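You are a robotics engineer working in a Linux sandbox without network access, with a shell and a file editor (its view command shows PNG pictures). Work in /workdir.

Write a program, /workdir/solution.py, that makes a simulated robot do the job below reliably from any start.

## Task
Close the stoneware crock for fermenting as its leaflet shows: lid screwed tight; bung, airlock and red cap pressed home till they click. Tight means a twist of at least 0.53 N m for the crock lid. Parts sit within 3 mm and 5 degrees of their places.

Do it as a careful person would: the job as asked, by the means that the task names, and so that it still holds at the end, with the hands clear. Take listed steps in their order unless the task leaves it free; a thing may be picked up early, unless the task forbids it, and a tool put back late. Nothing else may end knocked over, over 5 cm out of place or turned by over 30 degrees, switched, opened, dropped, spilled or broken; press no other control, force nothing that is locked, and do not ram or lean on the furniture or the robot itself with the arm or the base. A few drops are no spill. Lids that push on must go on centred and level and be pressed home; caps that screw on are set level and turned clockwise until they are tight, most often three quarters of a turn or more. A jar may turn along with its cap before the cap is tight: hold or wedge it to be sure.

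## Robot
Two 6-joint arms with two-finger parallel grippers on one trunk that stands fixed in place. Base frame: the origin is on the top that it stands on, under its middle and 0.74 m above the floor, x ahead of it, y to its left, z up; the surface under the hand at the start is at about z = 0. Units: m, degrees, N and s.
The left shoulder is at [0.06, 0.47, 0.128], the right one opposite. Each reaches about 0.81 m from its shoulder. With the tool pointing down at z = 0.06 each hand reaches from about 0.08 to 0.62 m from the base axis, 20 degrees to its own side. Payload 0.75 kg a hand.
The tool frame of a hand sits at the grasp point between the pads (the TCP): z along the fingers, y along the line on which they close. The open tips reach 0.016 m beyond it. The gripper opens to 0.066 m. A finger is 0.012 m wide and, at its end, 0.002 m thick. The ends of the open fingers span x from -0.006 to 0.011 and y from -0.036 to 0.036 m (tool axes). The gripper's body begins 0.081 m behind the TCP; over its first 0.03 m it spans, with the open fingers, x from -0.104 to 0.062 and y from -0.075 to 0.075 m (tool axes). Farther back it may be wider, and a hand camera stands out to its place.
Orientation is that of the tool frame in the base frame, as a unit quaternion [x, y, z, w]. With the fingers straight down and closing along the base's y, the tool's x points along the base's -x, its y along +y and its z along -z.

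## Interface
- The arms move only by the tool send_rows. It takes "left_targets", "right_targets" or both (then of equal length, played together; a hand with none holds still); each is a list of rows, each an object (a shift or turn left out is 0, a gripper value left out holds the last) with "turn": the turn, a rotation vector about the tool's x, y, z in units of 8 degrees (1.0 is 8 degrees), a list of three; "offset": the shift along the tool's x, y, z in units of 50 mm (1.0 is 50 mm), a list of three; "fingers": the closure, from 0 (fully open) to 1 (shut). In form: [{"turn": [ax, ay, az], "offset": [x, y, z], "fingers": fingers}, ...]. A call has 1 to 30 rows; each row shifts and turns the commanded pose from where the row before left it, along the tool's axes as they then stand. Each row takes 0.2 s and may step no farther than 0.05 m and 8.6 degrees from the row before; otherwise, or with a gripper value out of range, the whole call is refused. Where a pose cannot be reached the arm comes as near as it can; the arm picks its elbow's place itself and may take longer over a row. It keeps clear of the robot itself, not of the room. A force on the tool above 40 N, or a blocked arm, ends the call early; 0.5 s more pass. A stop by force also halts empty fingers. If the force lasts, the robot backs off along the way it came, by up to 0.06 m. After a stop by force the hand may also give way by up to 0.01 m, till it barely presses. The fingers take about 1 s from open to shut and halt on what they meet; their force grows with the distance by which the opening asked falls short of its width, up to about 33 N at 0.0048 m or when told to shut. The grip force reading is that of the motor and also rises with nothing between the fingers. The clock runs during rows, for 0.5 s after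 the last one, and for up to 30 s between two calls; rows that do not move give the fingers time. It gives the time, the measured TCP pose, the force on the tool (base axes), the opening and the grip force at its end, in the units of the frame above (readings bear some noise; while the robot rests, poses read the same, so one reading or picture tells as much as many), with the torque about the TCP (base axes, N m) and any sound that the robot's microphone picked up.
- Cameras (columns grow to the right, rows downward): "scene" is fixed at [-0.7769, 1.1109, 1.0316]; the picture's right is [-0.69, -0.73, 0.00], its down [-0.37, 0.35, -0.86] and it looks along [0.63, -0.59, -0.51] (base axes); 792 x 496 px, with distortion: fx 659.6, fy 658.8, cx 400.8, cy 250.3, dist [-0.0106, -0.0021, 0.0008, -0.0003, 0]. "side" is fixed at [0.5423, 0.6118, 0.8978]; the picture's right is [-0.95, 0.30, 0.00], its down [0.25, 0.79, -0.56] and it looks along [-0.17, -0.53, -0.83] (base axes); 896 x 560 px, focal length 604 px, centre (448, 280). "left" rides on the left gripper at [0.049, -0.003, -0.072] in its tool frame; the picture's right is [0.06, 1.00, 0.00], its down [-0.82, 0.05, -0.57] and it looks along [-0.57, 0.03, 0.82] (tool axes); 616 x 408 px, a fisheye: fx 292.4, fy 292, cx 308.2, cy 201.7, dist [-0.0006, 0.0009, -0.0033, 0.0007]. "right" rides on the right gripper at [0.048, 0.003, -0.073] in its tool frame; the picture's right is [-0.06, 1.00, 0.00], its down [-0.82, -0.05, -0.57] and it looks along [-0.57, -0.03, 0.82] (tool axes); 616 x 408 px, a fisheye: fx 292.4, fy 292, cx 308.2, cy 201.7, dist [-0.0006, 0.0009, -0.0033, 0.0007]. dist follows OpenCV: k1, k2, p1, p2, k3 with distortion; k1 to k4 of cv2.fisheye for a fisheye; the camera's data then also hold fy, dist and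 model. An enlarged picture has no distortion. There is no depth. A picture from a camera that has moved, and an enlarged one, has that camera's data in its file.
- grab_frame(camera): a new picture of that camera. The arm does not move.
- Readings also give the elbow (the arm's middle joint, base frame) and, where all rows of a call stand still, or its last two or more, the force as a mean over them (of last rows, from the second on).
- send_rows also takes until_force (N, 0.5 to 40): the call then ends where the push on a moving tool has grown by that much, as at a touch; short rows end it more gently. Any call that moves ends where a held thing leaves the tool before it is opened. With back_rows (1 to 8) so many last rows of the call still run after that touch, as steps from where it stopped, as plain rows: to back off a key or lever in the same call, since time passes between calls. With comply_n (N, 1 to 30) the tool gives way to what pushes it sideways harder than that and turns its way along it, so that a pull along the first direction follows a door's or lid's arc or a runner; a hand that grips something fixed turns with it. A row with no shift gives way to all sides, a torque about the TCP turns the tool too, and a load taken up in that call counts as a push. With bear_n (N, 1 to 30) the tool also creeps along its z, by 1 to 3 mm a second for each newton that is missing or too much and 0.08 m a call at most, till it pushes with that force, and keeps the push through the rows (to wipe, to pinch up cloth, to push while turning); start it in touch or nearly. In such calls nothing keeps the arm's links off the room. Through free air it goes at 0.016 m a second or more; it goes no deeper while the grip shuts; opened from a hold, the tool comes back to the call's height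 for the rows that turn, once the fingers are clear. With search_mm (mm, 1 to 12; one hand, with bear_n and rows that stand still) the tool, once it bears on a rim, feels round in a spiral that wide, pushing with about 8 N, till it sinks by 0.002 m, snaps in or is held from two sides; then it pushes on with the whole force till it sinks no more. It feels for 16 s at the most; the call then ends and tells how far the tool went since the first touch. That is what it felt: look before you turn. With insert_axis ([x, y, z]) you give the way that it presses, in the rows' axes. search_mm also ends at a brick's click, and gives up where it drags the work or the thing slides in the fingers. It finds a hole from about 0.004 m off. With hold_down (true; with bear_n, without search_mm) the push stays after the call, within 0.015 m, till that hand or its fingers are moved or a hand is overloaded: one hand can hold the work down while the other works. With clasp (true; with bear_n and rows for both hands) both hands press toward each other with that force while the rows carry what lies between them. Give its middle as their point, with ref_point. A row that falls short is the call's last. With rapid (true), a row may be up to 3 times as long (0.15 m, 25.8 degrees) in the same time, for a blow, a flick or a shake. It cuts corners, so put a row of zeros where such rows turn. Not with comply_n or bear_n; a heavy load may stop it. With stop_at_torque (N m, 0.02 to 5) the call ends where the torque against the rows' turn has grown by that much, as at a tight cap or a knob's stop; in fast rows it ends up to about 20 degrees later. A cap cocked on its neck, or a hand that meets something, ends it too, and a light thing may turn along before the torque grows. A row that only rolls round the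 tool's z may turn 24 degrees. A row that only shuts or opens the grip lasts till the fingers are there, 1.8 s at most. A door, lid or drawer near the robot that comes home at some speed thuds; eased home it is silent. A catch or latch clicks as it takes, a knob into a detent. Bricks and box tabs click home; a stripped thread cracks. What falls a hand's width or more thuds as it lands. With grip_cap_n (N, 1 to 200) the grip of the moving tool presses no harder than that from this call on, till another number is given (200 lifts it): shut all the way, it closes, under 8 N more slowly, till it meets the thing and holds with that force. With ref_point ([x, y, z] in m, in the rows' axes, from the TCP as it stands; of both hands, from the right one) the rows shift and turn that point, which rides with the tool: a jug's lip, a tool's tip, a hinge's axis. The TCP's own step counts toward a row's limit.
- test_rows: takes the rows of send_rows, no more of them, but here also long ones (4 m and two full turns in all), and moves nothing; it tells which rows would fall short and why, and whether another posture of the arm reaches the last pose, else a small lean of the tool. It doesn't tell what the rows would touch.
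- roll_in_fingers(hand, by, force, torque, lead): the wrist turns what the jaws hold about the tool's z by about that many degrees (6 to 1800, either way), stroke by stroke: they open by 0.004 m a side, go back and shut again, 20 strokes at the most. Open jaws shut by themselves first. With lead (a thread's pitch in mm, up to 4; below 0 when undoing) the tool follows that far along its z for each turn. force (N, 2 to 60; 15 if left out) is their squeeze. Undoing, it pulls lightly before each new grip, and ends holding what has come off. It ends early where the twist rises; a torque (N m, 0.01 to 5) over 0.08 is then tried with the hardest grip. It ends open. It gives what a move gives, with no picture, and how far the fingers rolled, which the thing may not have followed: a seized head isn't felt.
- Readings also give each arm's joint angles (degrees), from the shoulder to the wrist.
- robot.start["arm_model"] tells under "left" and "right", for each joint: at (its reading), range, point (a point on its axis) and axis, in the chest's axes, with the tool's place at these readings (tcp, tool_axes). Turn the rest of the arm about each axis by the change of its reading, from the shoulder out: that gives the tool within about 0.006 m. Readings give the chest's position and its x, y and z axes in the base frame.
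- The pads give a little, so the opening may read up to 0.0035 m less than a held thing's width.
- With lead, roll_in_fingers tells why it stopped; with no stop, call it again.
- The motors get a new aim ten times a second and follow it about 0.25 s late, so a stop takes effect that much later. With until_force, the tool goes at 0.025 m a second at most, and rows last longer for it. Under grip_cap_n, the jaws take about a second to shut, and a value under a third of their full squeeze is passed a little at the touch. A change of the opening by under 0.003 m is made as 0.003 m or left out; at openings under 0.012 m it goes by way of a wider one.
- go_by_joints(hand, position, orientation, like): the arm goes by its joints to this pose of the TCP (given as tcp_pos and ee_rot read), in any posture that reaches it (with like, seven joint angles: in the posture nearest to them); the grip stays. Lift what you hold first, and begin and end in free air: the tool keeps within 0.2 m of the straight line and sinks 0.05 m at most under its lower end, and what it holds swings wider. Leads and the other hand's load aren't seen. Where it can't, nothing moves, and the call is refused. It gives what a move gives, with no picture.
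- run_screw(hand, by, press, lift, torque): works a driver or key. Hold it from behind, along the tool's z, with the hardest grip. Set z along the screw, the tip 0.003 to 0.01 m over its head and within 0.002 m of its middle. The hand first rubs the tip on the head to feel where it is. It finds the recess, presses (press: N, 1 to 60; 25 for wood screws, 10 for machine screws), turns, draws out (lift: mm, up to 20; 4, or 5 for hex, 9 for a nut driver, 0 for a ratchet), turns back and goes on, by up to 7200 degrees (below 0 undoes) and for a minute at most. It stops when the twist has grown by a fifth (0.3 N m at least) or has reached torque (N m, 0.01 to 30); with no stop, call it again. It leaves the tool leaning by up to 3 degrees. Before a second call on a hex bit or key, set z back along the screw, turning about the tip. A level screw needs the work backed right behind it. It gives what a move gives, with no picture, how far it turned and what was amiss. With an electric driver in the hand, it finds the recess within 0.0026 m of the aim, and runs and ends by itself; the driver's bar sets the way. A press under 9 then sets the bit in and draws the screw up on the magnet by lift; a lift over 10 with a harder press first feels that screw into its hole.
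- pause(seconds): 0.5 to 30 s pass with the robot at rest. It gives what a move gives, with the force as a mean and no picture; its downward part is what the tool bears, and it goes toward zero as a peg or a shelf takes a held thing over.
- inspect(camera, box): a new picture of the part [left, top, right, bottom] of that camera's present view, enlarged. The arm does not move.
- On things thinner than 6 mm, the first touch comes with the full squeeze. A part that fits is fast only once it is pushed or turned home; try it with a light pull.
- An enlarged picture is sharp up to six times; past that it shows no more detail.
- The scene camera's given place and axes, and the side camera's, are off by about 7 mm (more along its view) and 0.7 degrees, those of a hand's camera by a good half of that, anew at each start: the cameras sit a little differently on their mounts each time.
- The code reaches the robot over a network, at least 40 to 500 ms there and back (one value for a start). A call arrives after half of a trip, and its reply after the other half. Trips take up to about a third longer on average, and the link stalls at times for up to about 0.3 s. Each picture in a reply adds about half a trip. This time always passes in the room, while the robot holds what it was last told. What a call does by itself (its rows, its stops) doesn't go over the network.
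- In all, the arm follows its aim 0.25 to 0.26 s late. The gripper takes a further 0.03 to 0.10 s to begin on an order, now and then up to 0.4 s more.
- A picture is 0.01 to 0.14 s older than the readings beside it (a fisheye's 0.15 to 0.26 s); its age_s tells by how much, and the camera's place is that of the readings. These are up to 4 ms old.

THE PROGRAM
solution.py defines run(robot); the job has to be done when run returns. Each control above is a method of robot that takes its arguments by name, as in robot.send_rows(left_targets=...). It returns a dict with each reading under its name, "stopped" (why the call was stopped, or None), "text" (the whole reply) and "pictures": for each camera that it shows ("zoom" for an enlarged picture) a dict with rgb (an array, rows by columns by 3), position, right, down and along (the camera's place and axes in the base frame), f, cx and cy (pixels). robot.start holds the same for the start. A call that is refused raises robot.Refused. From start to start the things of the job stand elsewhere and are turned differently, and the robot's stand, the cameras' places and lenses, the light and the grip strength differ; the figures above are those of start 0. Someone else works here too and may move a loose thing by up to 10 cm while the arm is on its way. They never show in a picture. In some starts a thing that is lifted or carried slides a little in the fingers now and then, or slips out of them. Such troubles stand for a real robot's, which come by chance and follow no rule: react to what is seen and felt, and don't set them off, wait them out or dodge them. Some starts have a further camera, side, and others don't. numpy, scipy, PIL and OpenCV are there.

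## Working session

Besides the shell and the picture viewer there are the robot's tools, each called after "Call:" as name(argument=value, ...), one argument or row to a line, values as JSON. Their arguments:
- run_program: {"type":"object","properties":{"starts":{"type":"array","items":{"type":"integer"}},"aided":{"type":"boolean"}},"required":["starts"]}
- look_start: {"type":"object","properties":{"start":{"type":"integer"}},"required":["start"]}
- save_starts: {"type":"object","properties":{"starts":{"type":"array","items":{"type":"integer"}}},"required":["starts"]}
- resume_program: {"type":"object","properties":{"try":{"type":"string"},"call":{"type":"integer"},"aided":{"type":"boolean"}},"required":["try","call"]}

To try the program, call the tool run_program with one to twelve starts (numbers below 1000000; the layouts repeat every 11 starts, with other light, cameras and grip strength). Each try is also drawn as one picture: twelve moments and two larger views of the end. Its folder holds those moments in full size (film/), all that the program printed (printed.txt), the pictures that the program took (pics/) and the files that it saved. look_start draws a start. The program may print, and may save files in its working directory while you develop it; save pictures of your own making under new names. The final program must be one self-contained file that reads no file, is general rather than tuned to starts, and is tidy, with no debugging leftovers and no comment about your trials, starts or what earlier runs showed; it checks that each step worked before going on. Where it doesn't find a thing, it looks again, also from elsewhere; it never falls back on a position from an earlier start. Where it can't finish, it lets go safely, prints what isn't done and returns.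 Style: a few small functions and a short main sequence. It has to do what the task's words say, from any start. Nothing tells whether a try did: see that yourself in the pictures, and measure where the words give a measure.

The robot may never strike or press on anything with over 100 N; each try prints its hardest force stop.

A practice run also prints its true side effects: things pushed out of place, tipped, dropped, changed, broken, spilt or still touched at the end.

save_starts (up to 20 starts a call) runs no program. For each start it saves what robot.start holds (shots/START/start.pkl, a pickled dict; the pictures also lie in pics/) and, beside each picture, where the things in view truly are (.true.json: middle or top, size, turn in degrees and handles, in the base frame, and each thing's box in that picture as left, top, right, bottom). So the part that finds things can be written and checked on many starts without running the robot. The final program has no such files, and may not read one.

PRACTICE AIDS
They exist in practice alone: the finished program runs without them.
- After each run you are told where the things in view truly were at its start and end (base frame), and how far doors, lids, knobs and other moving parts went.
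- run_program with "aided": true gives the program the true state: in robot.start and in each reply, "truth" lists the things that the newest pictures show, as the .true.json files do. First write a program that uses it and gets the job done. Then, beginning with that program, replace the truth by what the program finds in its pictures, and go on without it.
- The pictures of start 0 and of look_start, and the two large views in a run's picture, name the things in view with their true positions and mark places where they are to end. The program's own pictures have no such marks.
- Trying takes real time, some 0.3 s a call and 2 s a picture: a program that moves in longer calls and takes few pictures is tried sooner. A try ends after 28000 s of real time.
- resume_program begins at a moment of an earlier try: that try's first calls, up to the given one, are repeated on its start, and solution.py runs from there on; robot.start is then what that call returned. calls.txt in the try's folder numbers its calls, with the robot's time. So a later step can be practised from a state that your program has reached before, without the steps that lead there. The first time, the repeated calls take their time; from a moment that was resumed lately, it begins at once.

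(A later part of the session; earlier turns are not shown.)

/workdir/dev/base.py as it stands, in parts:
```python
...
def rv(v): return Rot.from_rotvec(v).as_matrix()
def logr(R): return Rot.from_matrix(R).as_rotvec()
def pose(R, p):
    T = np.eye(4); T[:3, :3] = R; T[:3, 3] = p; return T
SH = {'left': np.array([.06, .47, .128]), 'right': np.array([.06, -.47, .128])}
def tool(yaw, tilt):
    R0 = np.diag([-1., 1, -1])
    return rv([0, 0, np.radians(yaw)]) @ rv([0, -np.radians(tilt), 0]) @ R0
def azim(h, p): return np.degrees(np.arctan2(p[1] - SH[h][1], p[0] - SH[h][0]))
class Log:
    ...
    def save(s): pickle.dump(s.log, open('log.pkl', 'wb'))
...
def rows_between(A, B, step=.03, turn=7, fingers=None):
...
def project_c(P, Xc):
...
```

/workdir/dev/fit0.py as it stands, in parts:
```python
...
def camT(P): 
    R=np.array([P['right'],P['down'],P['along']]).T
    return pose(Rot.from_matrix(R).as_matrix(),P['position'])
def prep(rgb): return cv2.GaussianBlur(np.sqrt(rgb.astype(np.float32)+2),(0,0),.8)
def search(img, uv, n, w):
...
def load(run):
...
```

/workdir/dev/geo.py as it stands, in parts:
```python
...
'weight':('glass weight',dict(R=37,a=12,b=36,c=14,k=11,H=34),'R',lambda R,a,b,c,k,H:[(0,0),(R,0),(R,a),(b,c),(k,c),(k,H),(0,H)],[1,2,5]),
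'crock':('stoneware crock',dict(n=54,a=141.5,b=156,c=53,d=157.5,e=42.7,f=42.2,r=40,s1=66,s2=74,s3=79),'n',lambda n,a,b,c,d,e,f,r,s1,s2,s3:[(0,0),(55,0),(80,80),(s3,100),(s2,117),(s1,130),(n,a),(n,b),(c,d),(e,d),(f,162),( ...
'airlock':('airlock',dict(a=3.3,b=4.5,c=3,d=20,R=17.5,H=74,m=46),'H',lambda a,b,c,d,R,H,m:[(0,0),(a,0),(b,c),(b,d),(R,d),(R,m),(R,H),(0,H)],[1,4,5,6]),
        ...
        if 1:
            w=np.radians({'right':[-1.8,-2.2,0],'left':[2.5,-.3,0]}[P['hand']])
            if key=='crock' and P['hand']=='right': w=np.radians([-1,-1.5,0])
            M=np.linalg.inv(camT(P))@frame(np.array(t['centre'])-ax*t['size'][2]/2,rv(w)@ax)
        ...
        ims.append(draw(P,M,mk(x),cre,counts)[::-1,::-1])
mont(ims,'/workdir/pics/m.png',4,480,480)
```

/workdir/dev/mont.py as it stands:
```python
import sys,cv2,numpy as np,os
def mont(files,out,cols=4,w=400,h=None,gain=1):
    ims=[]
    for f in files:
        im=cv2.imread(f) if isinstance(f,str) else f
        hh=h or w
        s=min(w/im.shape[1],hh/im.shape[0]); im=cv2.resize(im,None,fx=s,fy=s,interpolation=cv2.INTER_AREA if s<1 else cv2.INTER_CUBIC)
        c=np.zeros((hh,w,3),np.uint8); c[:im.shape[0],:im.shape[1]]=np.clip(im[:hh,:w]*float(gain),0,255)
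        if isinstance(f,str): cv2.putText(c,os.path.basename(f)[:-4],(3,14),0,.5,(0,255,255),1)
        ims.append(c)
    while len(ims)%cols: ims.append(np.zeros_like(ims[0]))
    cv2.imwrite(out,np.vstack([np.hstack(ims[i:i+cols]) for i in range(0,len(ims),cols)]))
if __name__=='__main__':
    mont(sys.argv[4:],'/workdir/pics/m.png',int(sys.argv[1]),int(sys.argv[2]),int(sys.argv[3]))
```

View /workdir/pics/m.png

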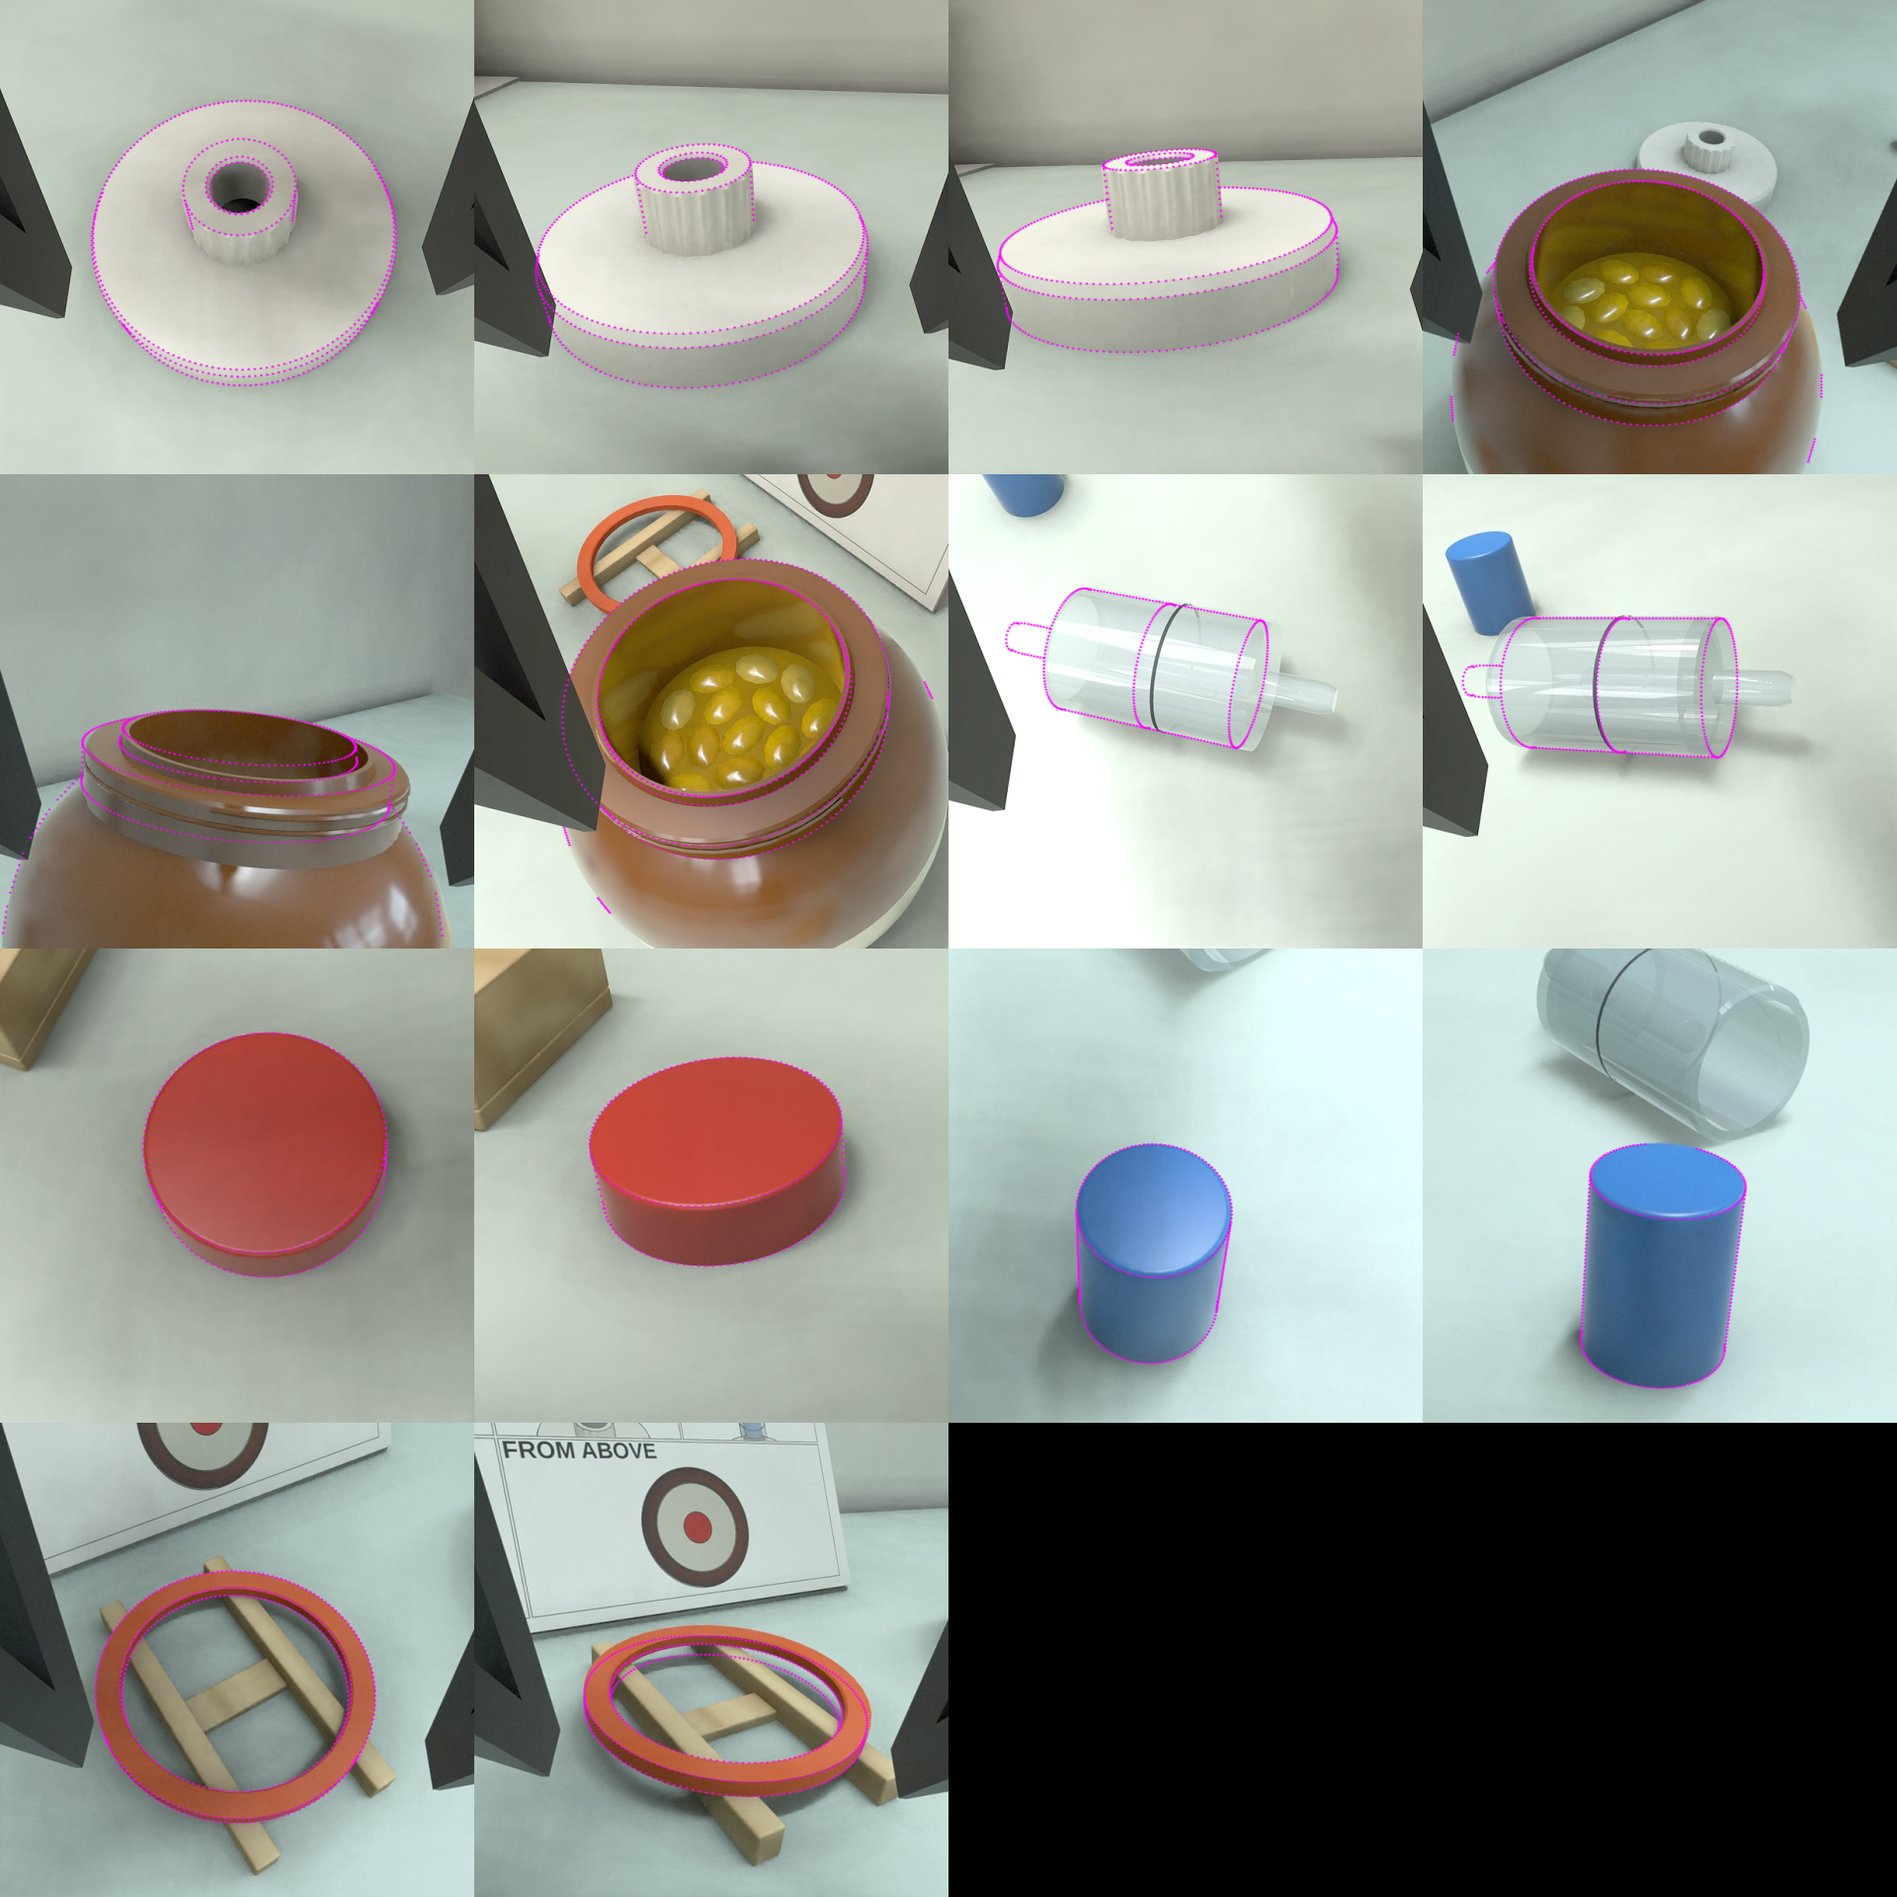

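```bash
cd /workdir/dev; sed -i "s/SG=-1/SG=1/; s/'left':\[2.5,-.3,0\]/'left':[2.4,-1.8,0]/; s/w=np.radians(\[-1,-1.5,0\])/w=np.radians([1.3,-2.5,0])/; s/mont(ims,'\/workdir\/pics\/m.png',4,480,480)/mont(ims,'\/workdir\/pics\/m.png',4,400,400)/; s/dict(n=54,a=141.5,b=156,c=53,d=157.5,e=42.7,f=42.2,r=40,s1=66,s2=74,s3=79)/dict(n=54,a=141.5,b=156,c=53.3,d=157.3,e=43,f=42.5,r=40.5,s1=66,s2=74,s3=79)/" geo.py; python3 geo.py crock airlock seal weight
```

```text
crock {'a': 143.15, 'b': 158.66, 'c': 54.12, 'd': 157.42, 'e': 41.9, 'f': 40.83, 'r': 40.83, 's1': 64.28, 's2': 73.12, 's3': 77.51} med 0.3720805419105194
    left [-1.1 10.3 -9.7] [-1.4 -2.4]
    left [ -2.2   1.4 -15.8] [-0.8 -3.3]
    right [7.4 5.3 6.1] [-2.6 -1.4]
airlock {'a': 3.11, 'b': 4.29, 'c': 2.85, 'd': 19.09, 'R': 17.28, 'm': 43.43} med 0.3344076415056212
    right [3.9 6.5 1.9] [-48.2  30.8]
    right [-2.4  3.8  4.6] [-48.2  30.8]
seal {'r': 43.85, 'H': 4.93} med 0.370446134887787
    left [-6.7  4.1 -4. ] [ 0.4 -2.4]
    left [ -7.6  -3.8 -11.1] [-0.1 -3.1]
weight {'a': 10.79, 'b': 35.43, 'c': 13.81, 'k': 10.87, 'H': 31.15} med 0.4909457843233458
    left [-2.7  5.4 -6.9] [ 0.5 -2.1]
    left [ 0.8 -1.9 -9. ] [ 1.4 -4.4]
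    left [ -3.4  -8.5 -10.5] [-0.4 -5.1]
```

View /workdir/pics/m.png

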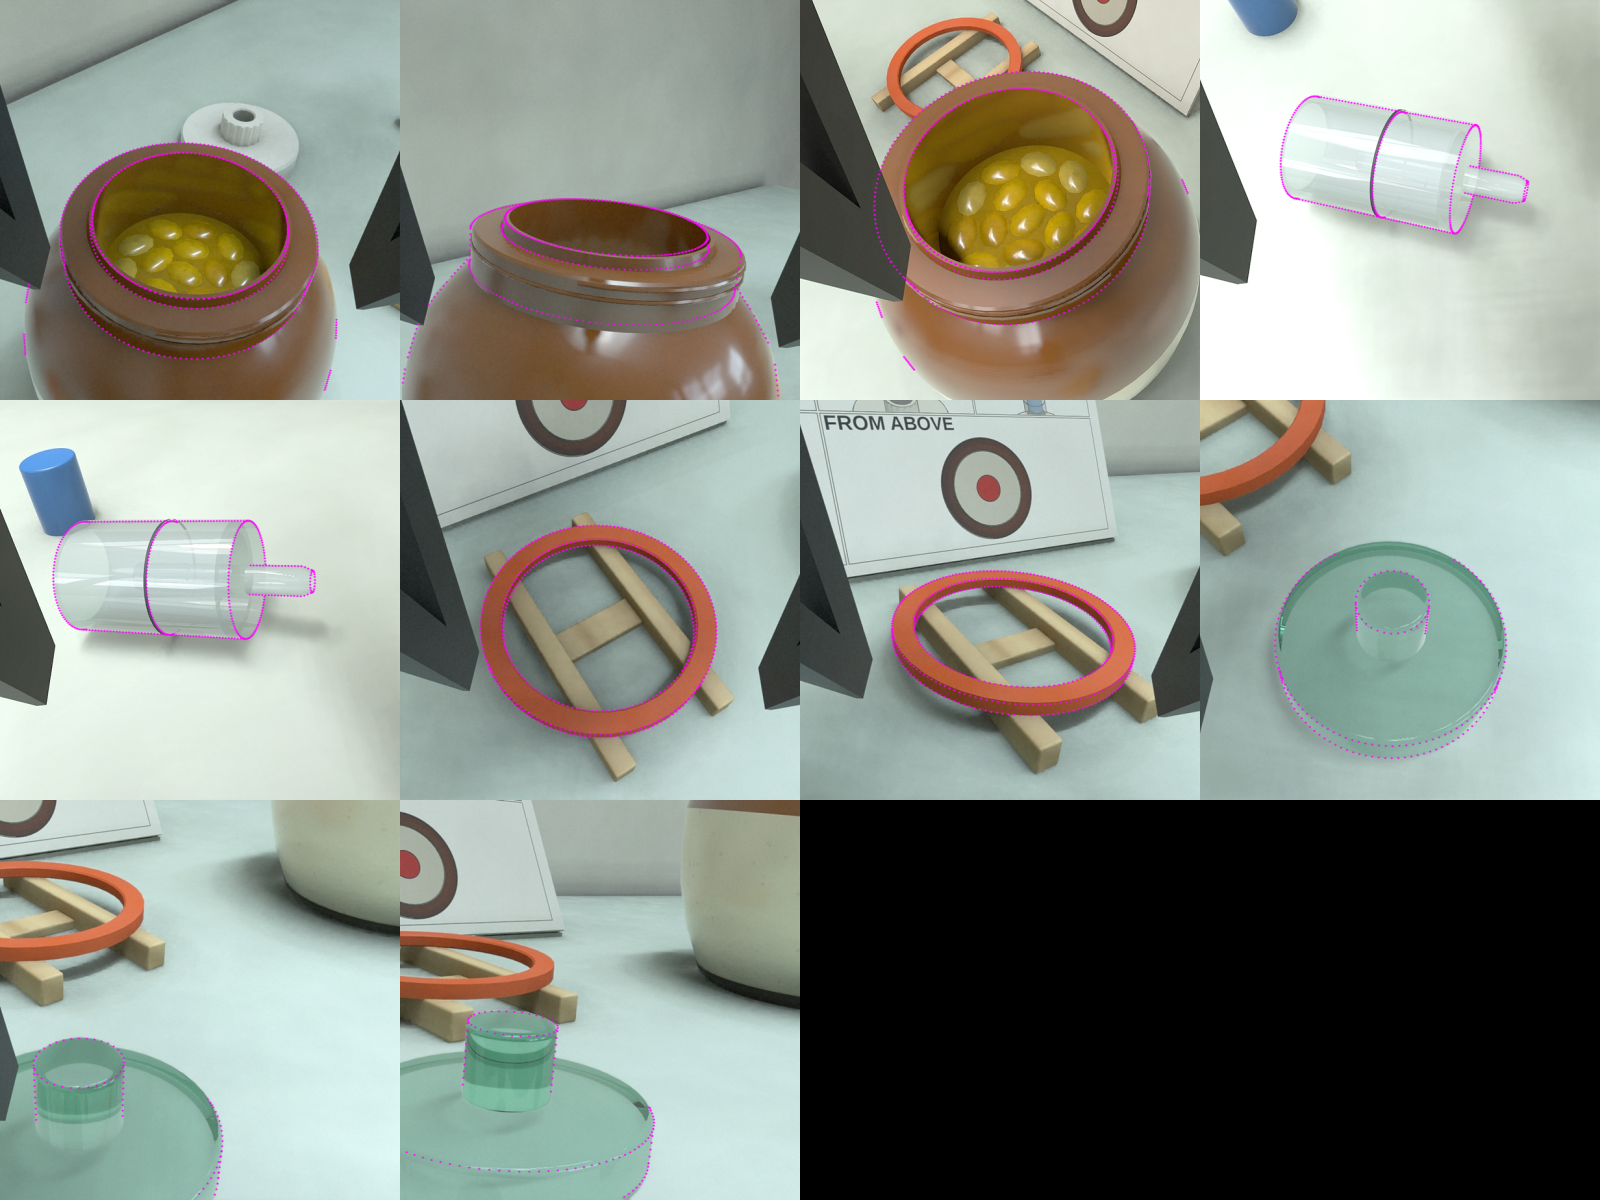

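```bash
cd /workdir/dev; python3 - <<'E'
from fit0 import *
from mont import mont
ims=[]
for h in ('left','right'):
    acc=0
    for s in range(20):
        d=pickle.load(open(f'../shots/{s}/start.pkl','rb')); P=d['pictures'][h]
        T=pose(Rot.from_quat(d[h+'_ee_rot']).as_matrix(),d[h+'_tcp_pos']); M=np.linalg.inv(T)@camT(P)
        if s<5: print(h,s,np.round(M[:3,3]*1000,1),np.round(np.degrees(logr(M[:3,:3])),2),P['f'],P['cx'],P['cy'],P['dist'])
        acc=acc+(P['rgb'].max(2)<50)/20
    ims.append(cv2.cvtColor((acc*255).astype(np.uint8),cv2.COLOR_GRAY2BGR))
for s in (3,7):
    d=pickle.load(open(f'../shots/{s}/start.pkl','rb')); P=d['pictures']['right']
    ims.append((255*np.clip(P['rgb'][:,:,::-1]/255*2,0,1)**.6).astype(np.uint8))
mont(ims,'../pics/m.png',2,616,408)
log=pickle.load(open('../runs/005_start0/log.pkl','rb'))
print([(r['n'],n[:4],[t['centre'][1] for t in r.get('truth',[]) if t['name']=='glass weight']) for n,k,r in log[48:62]])
E
```

```text
left 0 [ 48.5  -3.7 -73. ] [-28.06 -26.37  83.75] 292.4 308.2 201.7 [-0.0006  0.0009 -0.0033  0.0007]
left 1 [ 46.8  -2.9 -73.8] [-28.15 -26.48  83.69] 292.4 308.2 201.7 [-0.0006  0.0009 -0.0033  0.0007]
left 2 [ 48.8  -3.6 -73.8] [-28.16 -26.55  83.61] 292.4 308.2 201.7 [-0.0006  0.0009 -0.0033  0.0007]
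left 3 [ 47.   -3.7 -73.8] [-28.11 -26.43  83.64] 292.4 308.2 201.7 [-0.0006  0.0009 -0.0033  0.0007]
left 4 [ 46.7  -3.6 -73.5] [-28.15 -26.26  83.66] 292.4 308.2 201.7 [-0.0006  0.0009 -0.0033  0.0007]
right 0 [ 47.5   2.8 -73.7] [-26.88 -28.46  90.38] 292.4 308.2 201.7 [-0.0006  0.0009 -0.0033  0.0007]
right 1 [ 47.7   3.1 -73.9] [-26.94 -28.56  90.25] 292.4 308.2 201.7 [-0.0006  0.0009 -0.0033  0.0007]
right 2 [ 47.8   2.8 -73.8] [-26.85 -28.62  90.21] 292.4 308.2 201.7 [-0.0006  0.0009 -0.0033  0.0007]
right 3 [ 47.4   3.2 -74.2] [-26.83 -28.48  90.23] 292.4 308.2 201.7 [-0.0006  0.0009 -0.0033  0.0007]
right 4 [ 47.3   3.  -73.8] [-27.01 -28.47  90.23] 292.4 308.2 201.7 [-0.0006  0.0009 -0.0033  0.0007]
[(48, 'grab', [0.204]), (49, 'insp', [0.204]), (50, 'send', [0.204]), (51, 'send', [0.204]), (52, 'grab', [0.204]), (53, 'insp', [0.204]), (54, 'send', [0.256]), (55, 'grab', [0.256]), (56, 'insp', [0.256]), (57, 'send', [0.256]), (58, 'grab', [0.256]), (59, 'insp', [0.256]), (60, 'send', [0.256]), (61, 'send', [0.256])]
```

View /workdir/pics/m.png

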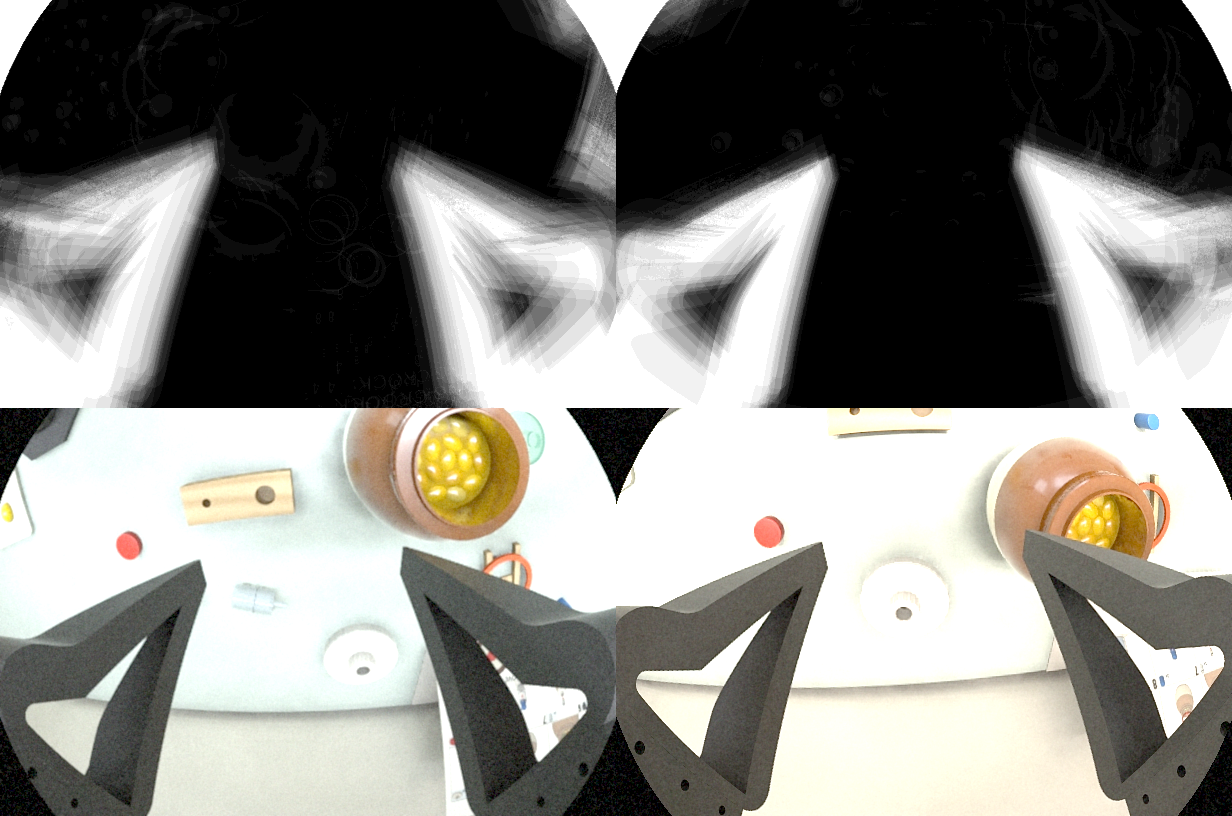

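```bash
cd /workdir; cat > dev/e3.py <<'E'
def run(robot):
    L = Log(robot)
    TR={t['name']:np.array(t['centre']) for t in robot.start['truth']}
    C={h:L.T(h) for h in SH}
    def go(h,B,fingers=None):
        rows = rows_between(C[h], B,step=.04,turn=8,fingers=fingers)+[{}]; C[h] = B
        r = L('send_rows', **{h+'_targets': rows})
        if r['stopped']: print(r['stopped'])
    def snap(h,tag,box=None):
        if box is None: P=L('grab_frame',camera=h)['pictures'][h]
        else: P=L('inspect',camera=h,box=box)['pictures']['zoom']
        L.log[-1][2]['tag']=tag
        cv2.imwrite(f"{tag}_{'f' if box is None else 'z'}.png",P['rgb'][:,:,::-1])
    rng=np.random.default_rng(1)
    park={'left':pose(tool(-50,0),[.22,.33,.28]),'right':pose(tool(50,0),[.22,-.33,.28])}
    go('left',park['left'])
    for h,sg in (('right',-1),('left',1)):
        go(h,pose(tool(-sg*20,-10),[.33,sg*.42,.1]) if h=='right' else pose(tool(-60,-10),[.17,.3,.1]))
        for i,f in enumerate([0,.35,.7,1]):
            L('send_rows',**{h+'_targets':[{'fingers':f}]*4})
            snap(h,f'{h}fing{i}',[170,110,446,290])
        snap(h,f'{h}fing3')
        L('send_rows',**{h+'_targets':[{'fingers':0}]*2})
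        go(h,park[h])
        for i in range(22):
            while 1:
                p=np.array([rng.uniform(.17,.4),sg*rng.uniform(.0,.35),rng.uniform(.25,.32)])
                tilt=rng.uniform(-25,45); az=azim(h,p)
                R=tool(az+rng.uniform(-25,25),tilt)@rv([rng.uniform(-.25,.25),0,rng.uniform(-1,1)*(1.3 if i%2 else .3)])
                w=p-.2*R[:,2]
                al=R@[-.57,0,.82]; g=p-al*p[2]/min(al[2],-.1)
                if .33<np.linalg.norm(w-SH[h])<.585 and np.linalg.norm(g-TR['stoneware crock']*[1,1,0])<.22 and w[0]>.12: break
            go(h,pose(R,p)); snap(h,f'{h}cal{i:02d}')
        go(h,park[h])
    go('left',pose(tool(-90,55),[.3,.12,.27]))
    go('right',pose(tool(90,0),[.3,-.06,.25]),.5)
    snap('left','other0')
    go('right',pose(tool(0,0),[.3,-.06,.25]),.5)
    snap('left','other1')
    L.save()
E
cat dev/base.py dev/e3.py > solution.py
```

```text
(no output)
```

Call:
run_program(
  starts=[1,8,4],
  aided=true,
)

```text
start 1: the program ran to its end; ended at 137 s after 120 calls; force stops 0; side effects: none; picture: runs/006_start1/film.png
truly, at the start (base frame, m): stoneware crock middle [0.272, 0.029, 0.081], turned 16.0 degrees; glass weight middle [0.244, 0.189, 0.017], turned -93.0 degrees; rubber seal middle [0.382, 0.207, 0.015], turned -103.0 degrees; airlock float middle [0.131, 0.2, 0.015], turned -128.0 degrees; crock lid middle [0.557, -0.197, 0.022], turned -55.0 degrees; rubber bung middle [0.391, -0.359, 0.013], turned 110.0 degrees; airlock middle [0.122, -0.214, 0.017], turned -32.0 degrees; airlock cap middle [0.23, -0.314, 0.006], turned -22.0 degrees; airlock holder middle [0.25, -0.18, 0.013], turned -90.0 degrees; seal rest middle [0.382, 0.207, 0.006], turned -103.0 degrees;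 fermenting crock leaflet middle [0.579, 0.286, 0.133], turned -92.0 degrees; light switch rocker middle [0.684, 0.15, 0.453], turned to 7.0 degrees (shut -7.0, open 7.0)
truly, at the end (base frame, m): stoneware crock middle [0.272, 0.029, 0.081], turned 16.0 degrees; glass weight middle [0.244, 0.189, 0.017], turned -93.0 degrees; rubber seal middle [0.382, 0.207, 0.015], turned -103.0 degrees; airlock float middle [0.131, 0.2, 0.015], turned -128.0 degrees; crock lid middle [0.557, -0.197, 0.022], turned -55.0 degrees; rubber bung middle [0.391, -0.359, 0.013], turned 110.0 degrees; airlock middle [0.122, -0.214, 0.017], turned -32.0 degrees; airlock cap middle [0.23, -0.314, 0.006], turned -22.0 degrees; seal rest middle [0.382, 0.207, 0.006], turned -103.0 degrees; airlock holder middle [0.25, -0.18, 0.013], turned -90.0 degrees; fermenting crock leaflet middle [0.579, 0.286, 0.133], turned -92.0 degrees; light switch rocker middle [0.684, 0.15, 0.453], turned to 7.0 degrees (shut -7.0, open 7.0)
truly, parts that move: light switch rocker turns from -7 (shut) to 7 (open) degrees: 7 at the start, 7 to 7 on the way, 7 at the end

start 8: the program ran to its end; ended at 160 s after 120 calls; force stops 0; side effects: none; picture: runs/006_start8/film.png
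truly, at the start (base frame, m): stoneware crock middle [0.312, 0.046, 0.081], turned -92.0 degrees; glass weight middle [0.249, 0.194, 0.017], turned -98.0 degrees; rubber seal middle [0.387, 0.241, 0.015], turned -104.0 degrees; airlock float middle [0.158, 0.14, 0.015], turned 23.0 degrees; crock lid middle [0.378, -0.191, 0.022], turned -152.0 degrees; rubber bung middle [0.176, -0.17, 0.013], turned -153.0 degrees; airlock middle [0.17, -0.086, 0.017], turned -18.0 degrees; airlock cap middle [0.193, -0.333, 0.006], turned -103.0 degrees; airlock holder middle [0.25, -0.18, 0.013], turned -90.0 degrees; seal rest middle [0.387, 0.241, 0.006], turned -104.0 degrees; fermenting crock leaflet middle [0.582, 0.297, 0.133], turned -91.0 degrees; light switch rocker middle [0.683, 0.15, 0.453], turned to 7.0 degrees (shut -7.0, open 7.0)
truly, at the end (base frame, m): stoneware crock middle [0.312, 0.046, 0.081], turned -92.0 degrees; glass weight middle [0.249, 0.194, 0.017], turned -98.0 degrees; rubber seal middle [0.387, 0.241, 0.015], turned -104.0 degrees; airlock float middle [0.158, 0.14, 0.015], turned 23.0 degrees; crock lid middle [0.378, -0.191, 0.022], turned -152.0 degrees; rubber bung middle [0.176, -0.17, 0.013], turned -153.0 degrees; airlock middle [0.17, -0.086, 0.017], turned -18.0 degrees; airlock cap middle [0.193, -0.333, 0.006], turned -103.0 degrees; airlock holder middle [0.25, -0.18, 0.013], turned -90.0 degrees; seal rest middle [0.387, 0.241, 0.006], turned -104.0 degrees; fermenting crock leaflet middle [0.582, 0.297, 0.133], turned -91.0 degrees; light switch rocker middle [0.683, 0.15, 0.453], turned to 7.0 degrees (shut -7.0, open 7.0)
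truly, parts that move: light switch rocker turns from -7 (shut) to 7 (open) degrees: 7 at the start, 7 to 7 on the way, 7 at the end

start 4: the program ran to its end; ended at 163 s after 120 calls; force stops 0; side effects: none; picture: runs/006_start4/film.png
truly, at the start (base frame, m): stoneware crock middle [0.252, -0.05, 0.081], turned -180.0 degrees; glass weight middle [0.233, 0.141, 0.017], turned -95.0 degrees; rubber seal middle [0.396, 0.204, 0.015], turned -80.0 degrees; airlock float middle [0.14, 0.241, 0.015], turned 164.0 degrees; crock lid middle [0.437, -0.11, 0.022], turned -88.0 degrees; rubber bung middle [0.424, 0.08, 0.013], turned 82.0 degrees; airlock middle [0.236, -0.183, 0.017], turned 99.0 degrees; airlock cap middle [0.371, -0.387, 0.006], turned -104.0 degrees; airlock holder middle [0.3, -0.23, 0.013], turned -90.0 degrees; seal rest middle [0.396, 0.204, 0.006], turned -80.0 degrees; fermenting crock leaflet middle [0.629, 0.24, 0.133], turned -90.0 degrees
truly, at the end (base frame, m): stoneware crock middle [0.252, -0.05, 0.081], turned -180.0 degrees; glass weight middle [0.233, 0.141, 0.017], turned -95.0 degrees; rubber seal middle [0.396, 0.204, 0.015], turned -80.0 degrees; airlock float middle [0.14, 0.241, 0.015], turned 164.0 degrees; crock lid middle [0.437, -0.11, 0.022], turned -88.0 degrees; rubber bung middle [0.424, 0.08, 0.013], turned 82.0 degrees; airlock middle [0.236, -0.183, 0.017], turned 99.0 degrees; airlock cap middle [0.371, -0.387, 0.006], turned -104.0 degrees; airlock holder middle [0.3, -0.23, 0.013], turned -90.0 degrees; seal rest middle [0.396, 0.204, 0.006], turned -80.0 degrees; fermenting crock leaflet middle [0.629, 0.24, 0.133], turned -90.0 degrees
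```

```bash
cd /workdir; ls runs; d=$(ls -d runs/*start1 | tail -1); cd $d;  python3 ../../dev/mont.py 3 560 372 other*_f.png rightfing0_z.png rightfing2_z.png rightfing3_z.png rightfing3_f.png
```

```text
002_start2
003_start6
004_start0
005_start0
006_start1
006_start4
006_start8
```

View /workdir/pics/m.png

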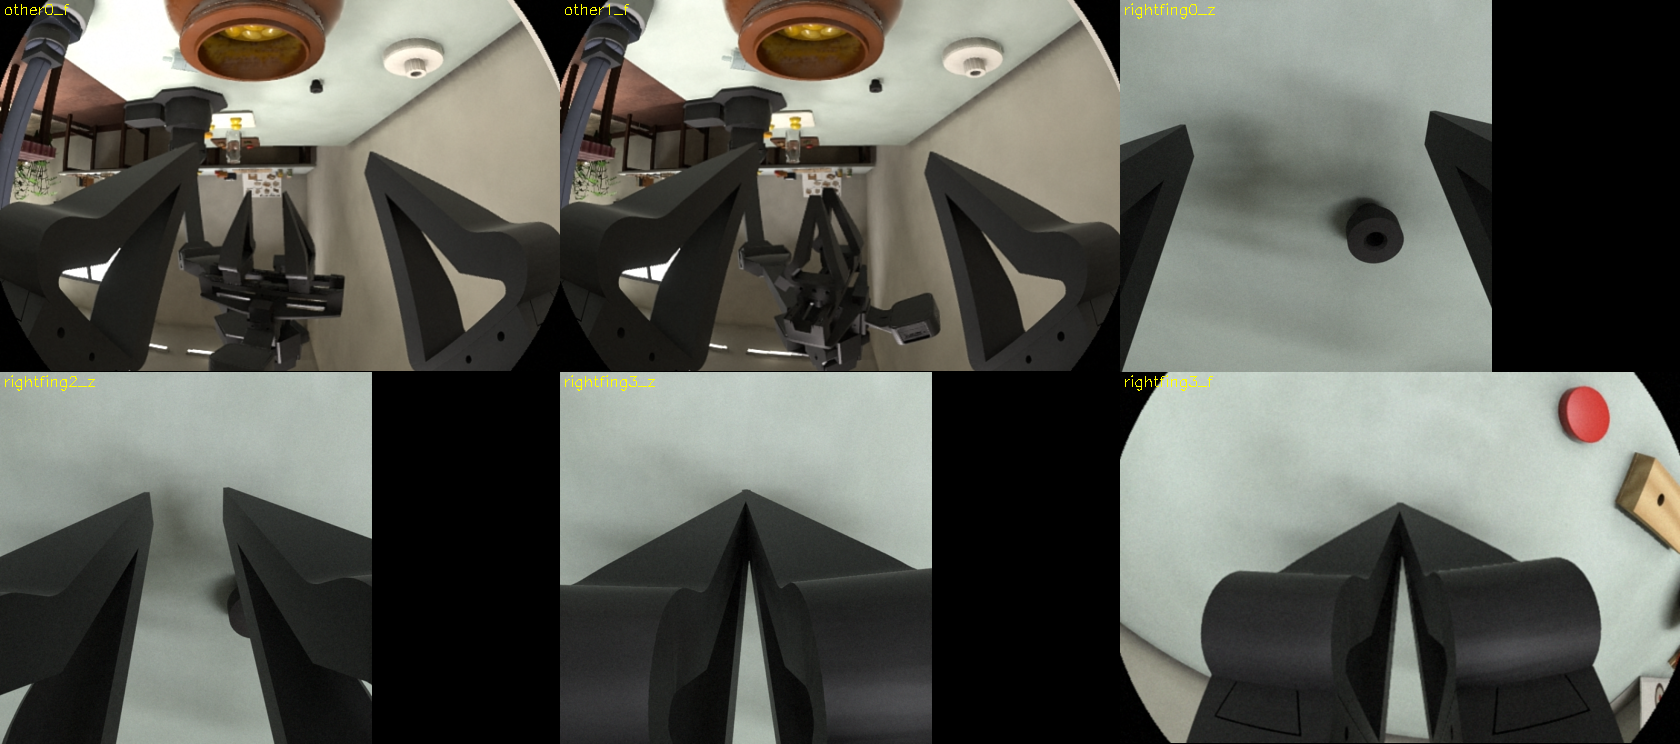

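```bash
cd /workdir/dev; cat > fing.py <<'E'
from fit0 import *
from mont import mont
D=[];mounts={}
def nominal(d,P,h):
    T=pose(Rot.from_quat(d[h+'_ee_rot']).as_matrix(),d[h+'_tcp_pos']); return np.linalg.inv(T)@camT(P)
allM={'left':[],'right':[]}
for s in range(20):
    d=pickle.load(open(f'../shots/{s}/start.pkl','rb'))
    for h in SH:
        P=d['pictures'][h]; P['img']=prep(P['rgb']); D.append(((s,h),P,.066)); allM[h].append(nominal(d,P,h))
NM={h:pose(Rot.from_matrix([m[:3,:3] for m in allM[h]]).mean().as_matrix(),np.mean([m[:3,3] for m in allM[h]],0)) for h in SH}
for h in SH: print(h,np.round(NM[h][:3,3]*1000,2),np.round(np.degrees(logr(NM[h][:3,:3])),2))
for s in (1,4,8):
    V=load(f'../runs/006_start{s}')
    for k,P in V.items():
        if 'fing' in k and k[-1]=='z' and '3' not in k: D.append(((s,P['hand']),P,P['state'][P['hand']+'_opening']))
        if 'fing' in k and s==1: print(k,P['state'][P['hand']+'_opening'],P['f'])
    if s==1: print(np.round([nominal(P['state'],P,'right')[:3,3]*1000 for k,P in V.items() if 'rightcal0' in k],1))
keys=sorted(set(k for k,_,_ in D))
g0=np.array([5,0,16, 5,2,16, -4,0,16, -8,1,-14, 12,16,-14.])
def pts(g,op):
    C,B,Dd,E,A=g.reshape(5,3)/1000; X=[];T=[]
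    for sg in (1,-1):
        for a,b,n in ((C,Dd,8),(Dd,E,14),(B,A,12),(C,B,2)):
            u=(np.arange(n)+.7)/(n+.4); X.append((a+u[:,None]*(b-a)+[0,op/2,0])*[1,sg,1]); T.append(np.tile((b-a)*[1,sg,1],(n,1)))
    return np.concatenate(X),np.concatenate(T)
def pr(P,h,m,X):
    M=NM[h]; R=M[:3,:3]@rv(np.radians(m[3:])); return project_c(P,(X-M[:3,3]-m[:3]/1000)@R)
g=g0.copy(); ms={k:np.zeros(6) for k in keys}
for k,P,op in D[:40]:
    X,T=pts(g,op); best=0
    grey=P['img'].mean(2)
    for dx in np.arange(-8,9,1.):
      for dy in np.arange(-6,7,1.):
        for dz in (-4,-2,0,2,4):
          m=np.array([dx,dy,dz,0,0,0]); uv=pr(P,k[1],m,X); t=pr(P,k[1],m,X+T*.01)-uv; n=t[:,::-1]*[1,-1]/np.linalg.norm(t,axis=1)[:,None]
          f=lambda q:ndi.map_coordinates(grey,q[:,::-1].T,order=1)
          a,b=f(uv+2.5*n),f(uv-2.5*n); sc=np.mean(np.minimum(abs(a-b),4)*(np.minimum(a,b)<8))
          if sc>best: best=sc; ms[k]=m
for it,w in enumerate([5,5,4,4,3,3,2,2,2,1.5,1.5]):
    obs=[]
    for k,P,op in D:
        X,T=pts(g,op); uv=pr(P,k[1],ms[k],X); t=pr(P,k[1],ms[k],X+T*.01)-uv; n=t[:,::-1]*[1,-1]/np.linalg.norm(t,axis=1)[:,None]
        s,G=search(P['img'],uv,n,w*P['f']/292); obs.append((uv+s[:,None]*n,n,np.minimum(G/.6,1)**2/(P['f']/292)**.5))
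    def res(y):
        g=y[:15]; out=[(g-g0)*.02,[g[1]*.0,(g[2]-g[5])*5,(g[0]-g[3])*5,(g[11]+14)*5,(g[14]+14)*5]]; M=dict(zip(keys,y[15:].reshape(-1,6)))
        out.append((y[15:].reshape(-1,6)/[2.2,2.2,2.2,.25,.25,.25]).ravel()*.15)
        for (k,P,op),(tg,n,wt) in zip(D,obs): out.append(((pr(P,k[1],M[k],pts(g,op)[0])-tg)*n).sum(1)*wt)
        return np.concatenate(out)
    r=least_squares(res,np.r_[g,np.concatenate([ms[k] for k in keys])],loss='soft_l1',f_scale=.4,max_nfev=3)
    g=r.x[:15]; ms=dict(zip(keys,r.x[15:].reshape(-1,6)))
print(np.round(g.reshape(5,3),2),np.median(abs(r.fun)))
A=np.array(list(ms.values())); print(A.mean(0).round(2),A.std(0).round(2)); print(np.round(A[:10],1))
pickle.dump((NM,ms,g),open('fing.pkl','wb'))
ims=[]
for k,P,op in D[40:43]:
    im=(255*np.clip(P['rgb'][:,:,::-1]/255*1.3,0,1)**.6).astype(np.uint8).copy()
    for p in pr(P,k[1],ms[k],pts(g,op)[0]): cv2.circle(im,tuple(np.round(p*16).astype(int)),20,(255,0,255),-1,cv2.LINE_AA,4)
    ims.append(im[130:450])
mont(ims,'../pics/m.png',3,616,320)
E
time python3 fing.py
```

```text
left [ 47.78  -2.97 -73.58] [-28.13 -26.43  83.64]
right [ 47.78   2.93 -73.79] [-26.88 -28.55  90.21]
rightfing0z 0.0659 581.3
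rightfing1z 0.043 581.3
rightfing2z 0.0199 581.3
rightfing3z 0.0 581.3
rightfing3f 0.0 292.4
leftfing0z 0.0659 581.3
leftfing1z 0.043 581.3
leftfing2z 0.0199 581.3
leftfing3z 0.0 581.3
leftfing3f 0.0 292.4
[[ 47.3   3.5 -73.3]
 [ 47.4   2.4 -73.5]
 [ 47.4   3.  -74.2]
 [ 47.7   3.5 -73.9]
 [ 47.6   3.3 -73.7]
 [ 47.6   2.9 -73.7]
 [ 47.7   2.5 -73.9]
 [ 47.4   2.5 -73.5]
 [ 47.3   2.9 -73.8]
 [ 47.8   3.2 -73.6]]
[[  5.   0.  16.]
 [  5.   2.  16.]
 [ -4.   0.  16.]
 [ -8.   1. -14.]
 [ 12.  16. -14.]] 0.16778482453912924
[-1.92  0.78 -0.1   0.    0.    0.  ] [3.42 2.33 3.06 0.   0.   0.  ]
[[-4.  4. -4.  0.  0.  0.]
 [-3.  2.  4.  0.  0.  0.]
 [ 3. -1.  2.  0.  0.  0.]
 [-3.  0.  2.  0.  0.  0.]
 [-4.  6.  4.  0.  0.  0.]
 [-8.  1.  4.  0.  0.  0.]
 [-2.  0. -2.  0.  0.  0.]
 [-5.  2.  4.  0.  0.  0.]
 [ 2.  6.  0.  0.  0.  0.]
 [ 1.  1. -2.  0.  0.  0.]]
real	0m32.763s
user	0m34.523s
sys	0m0.877s
```

View /workdir/pics/m.png

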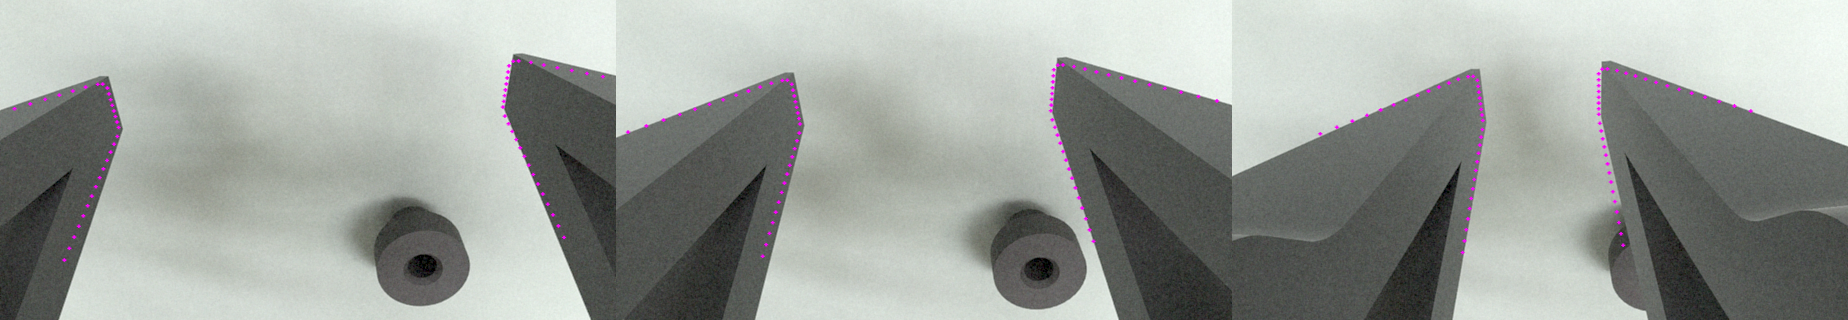

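```bash
cd /workdir/dev; cat >> fit0.py <<'E'
def gn(res,x,scale,n=2,eps=1e-3,nrob=None):
    x=np.array(x,float)
    for _ in range(n):
        r=res(x); J=np.array([(res(x+eps*e)-r)/eps for e in np.eye(len(x))]).T
        d=np.zeros(len(x))
        for _ in range(4):
            w=1/(1+((r+J@d)/scale)**2)
            if nrob is not None: w[:nrob]=1
            H=J.T@(J*w[:,None]); d=-np.linalg.solve(H+1e-9*np.eye(len(x)),J.T@(w*r))
        x=x+d
    return x,res(x),H
E
python3 - <<'E'
s=open('fing.py').read()
s=s.replace("r=least_squares(res,np.r_[g,np.concatenate([ms[k] for k in keys])],loss='soft_l1',f_scale=.4,max_nfev=3)","xx,rr,_=gn(res,np.r_[g,np.concatenate([ms[k] for k in keys])],w/4,1,nrob=20+6*len(keys))")
s=s.replace("r.x","xx").replace("r.fun","rr").replace("[5,5,4,4,3,3,2,2,2,1.5,1.5]","[5,5,5,5,4,4,4,3,3,2,2,2,1.5,1.5]").replace("if 'fing' in k and s==1","if 0").replace("    if s==1: print","    if 0: print")
open('fing.py','w').write(s)
E
time python3 fing.py
```

```text
left [ 47.78  -2.97 -73.58] [-28.13 -26.43  83.64]
right [ 47.78   2.93 -73.79] [-26.88 -28.55  90.21]
[[  8.29   0.03  15.27]
 [  8.34   1.61  15.27]
 [ -1.36  -0.13  14.9 ]
 [-11.82   2.8  -14.  ]
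 [ 14.22  14.42 -14.  ]] 0.09355516288219796
[-0.02  0.42  0.06 -0.01  0.16 -0.01] [3.53 2.44 3.82 0.27 0.37 0.37]
[[-1.7  3.1 -6.3  0.1  0.6 -0.1]
 [-1.   2.2  3.5  0.  -0.1  0.3]
 [ 5.1 -2.2  1.1 -0.   0.3  0.1]
 [-0.5 -0.5  0.7 -0.1  0.  -0.1]
 [-1.7  5.8  2.8  0.4  0.5 -0.2]
 [-6.4  1.8  5.5 -0.2 -0.2 -0.2]
 [-0.7  0.  -0.8 -0.  -0.   0. ]
 [-2.5  3.   5.4 -0.5 -0.5  0.1]
 [ 4.4  5.3 -1.1  0.1  0.6 -0.5]
 [ 3.2  1.7 -3.7  0.2 -0.2  0.1]]
real	0m33.178s
user	0m34.754s
sys	0m0.396s
```

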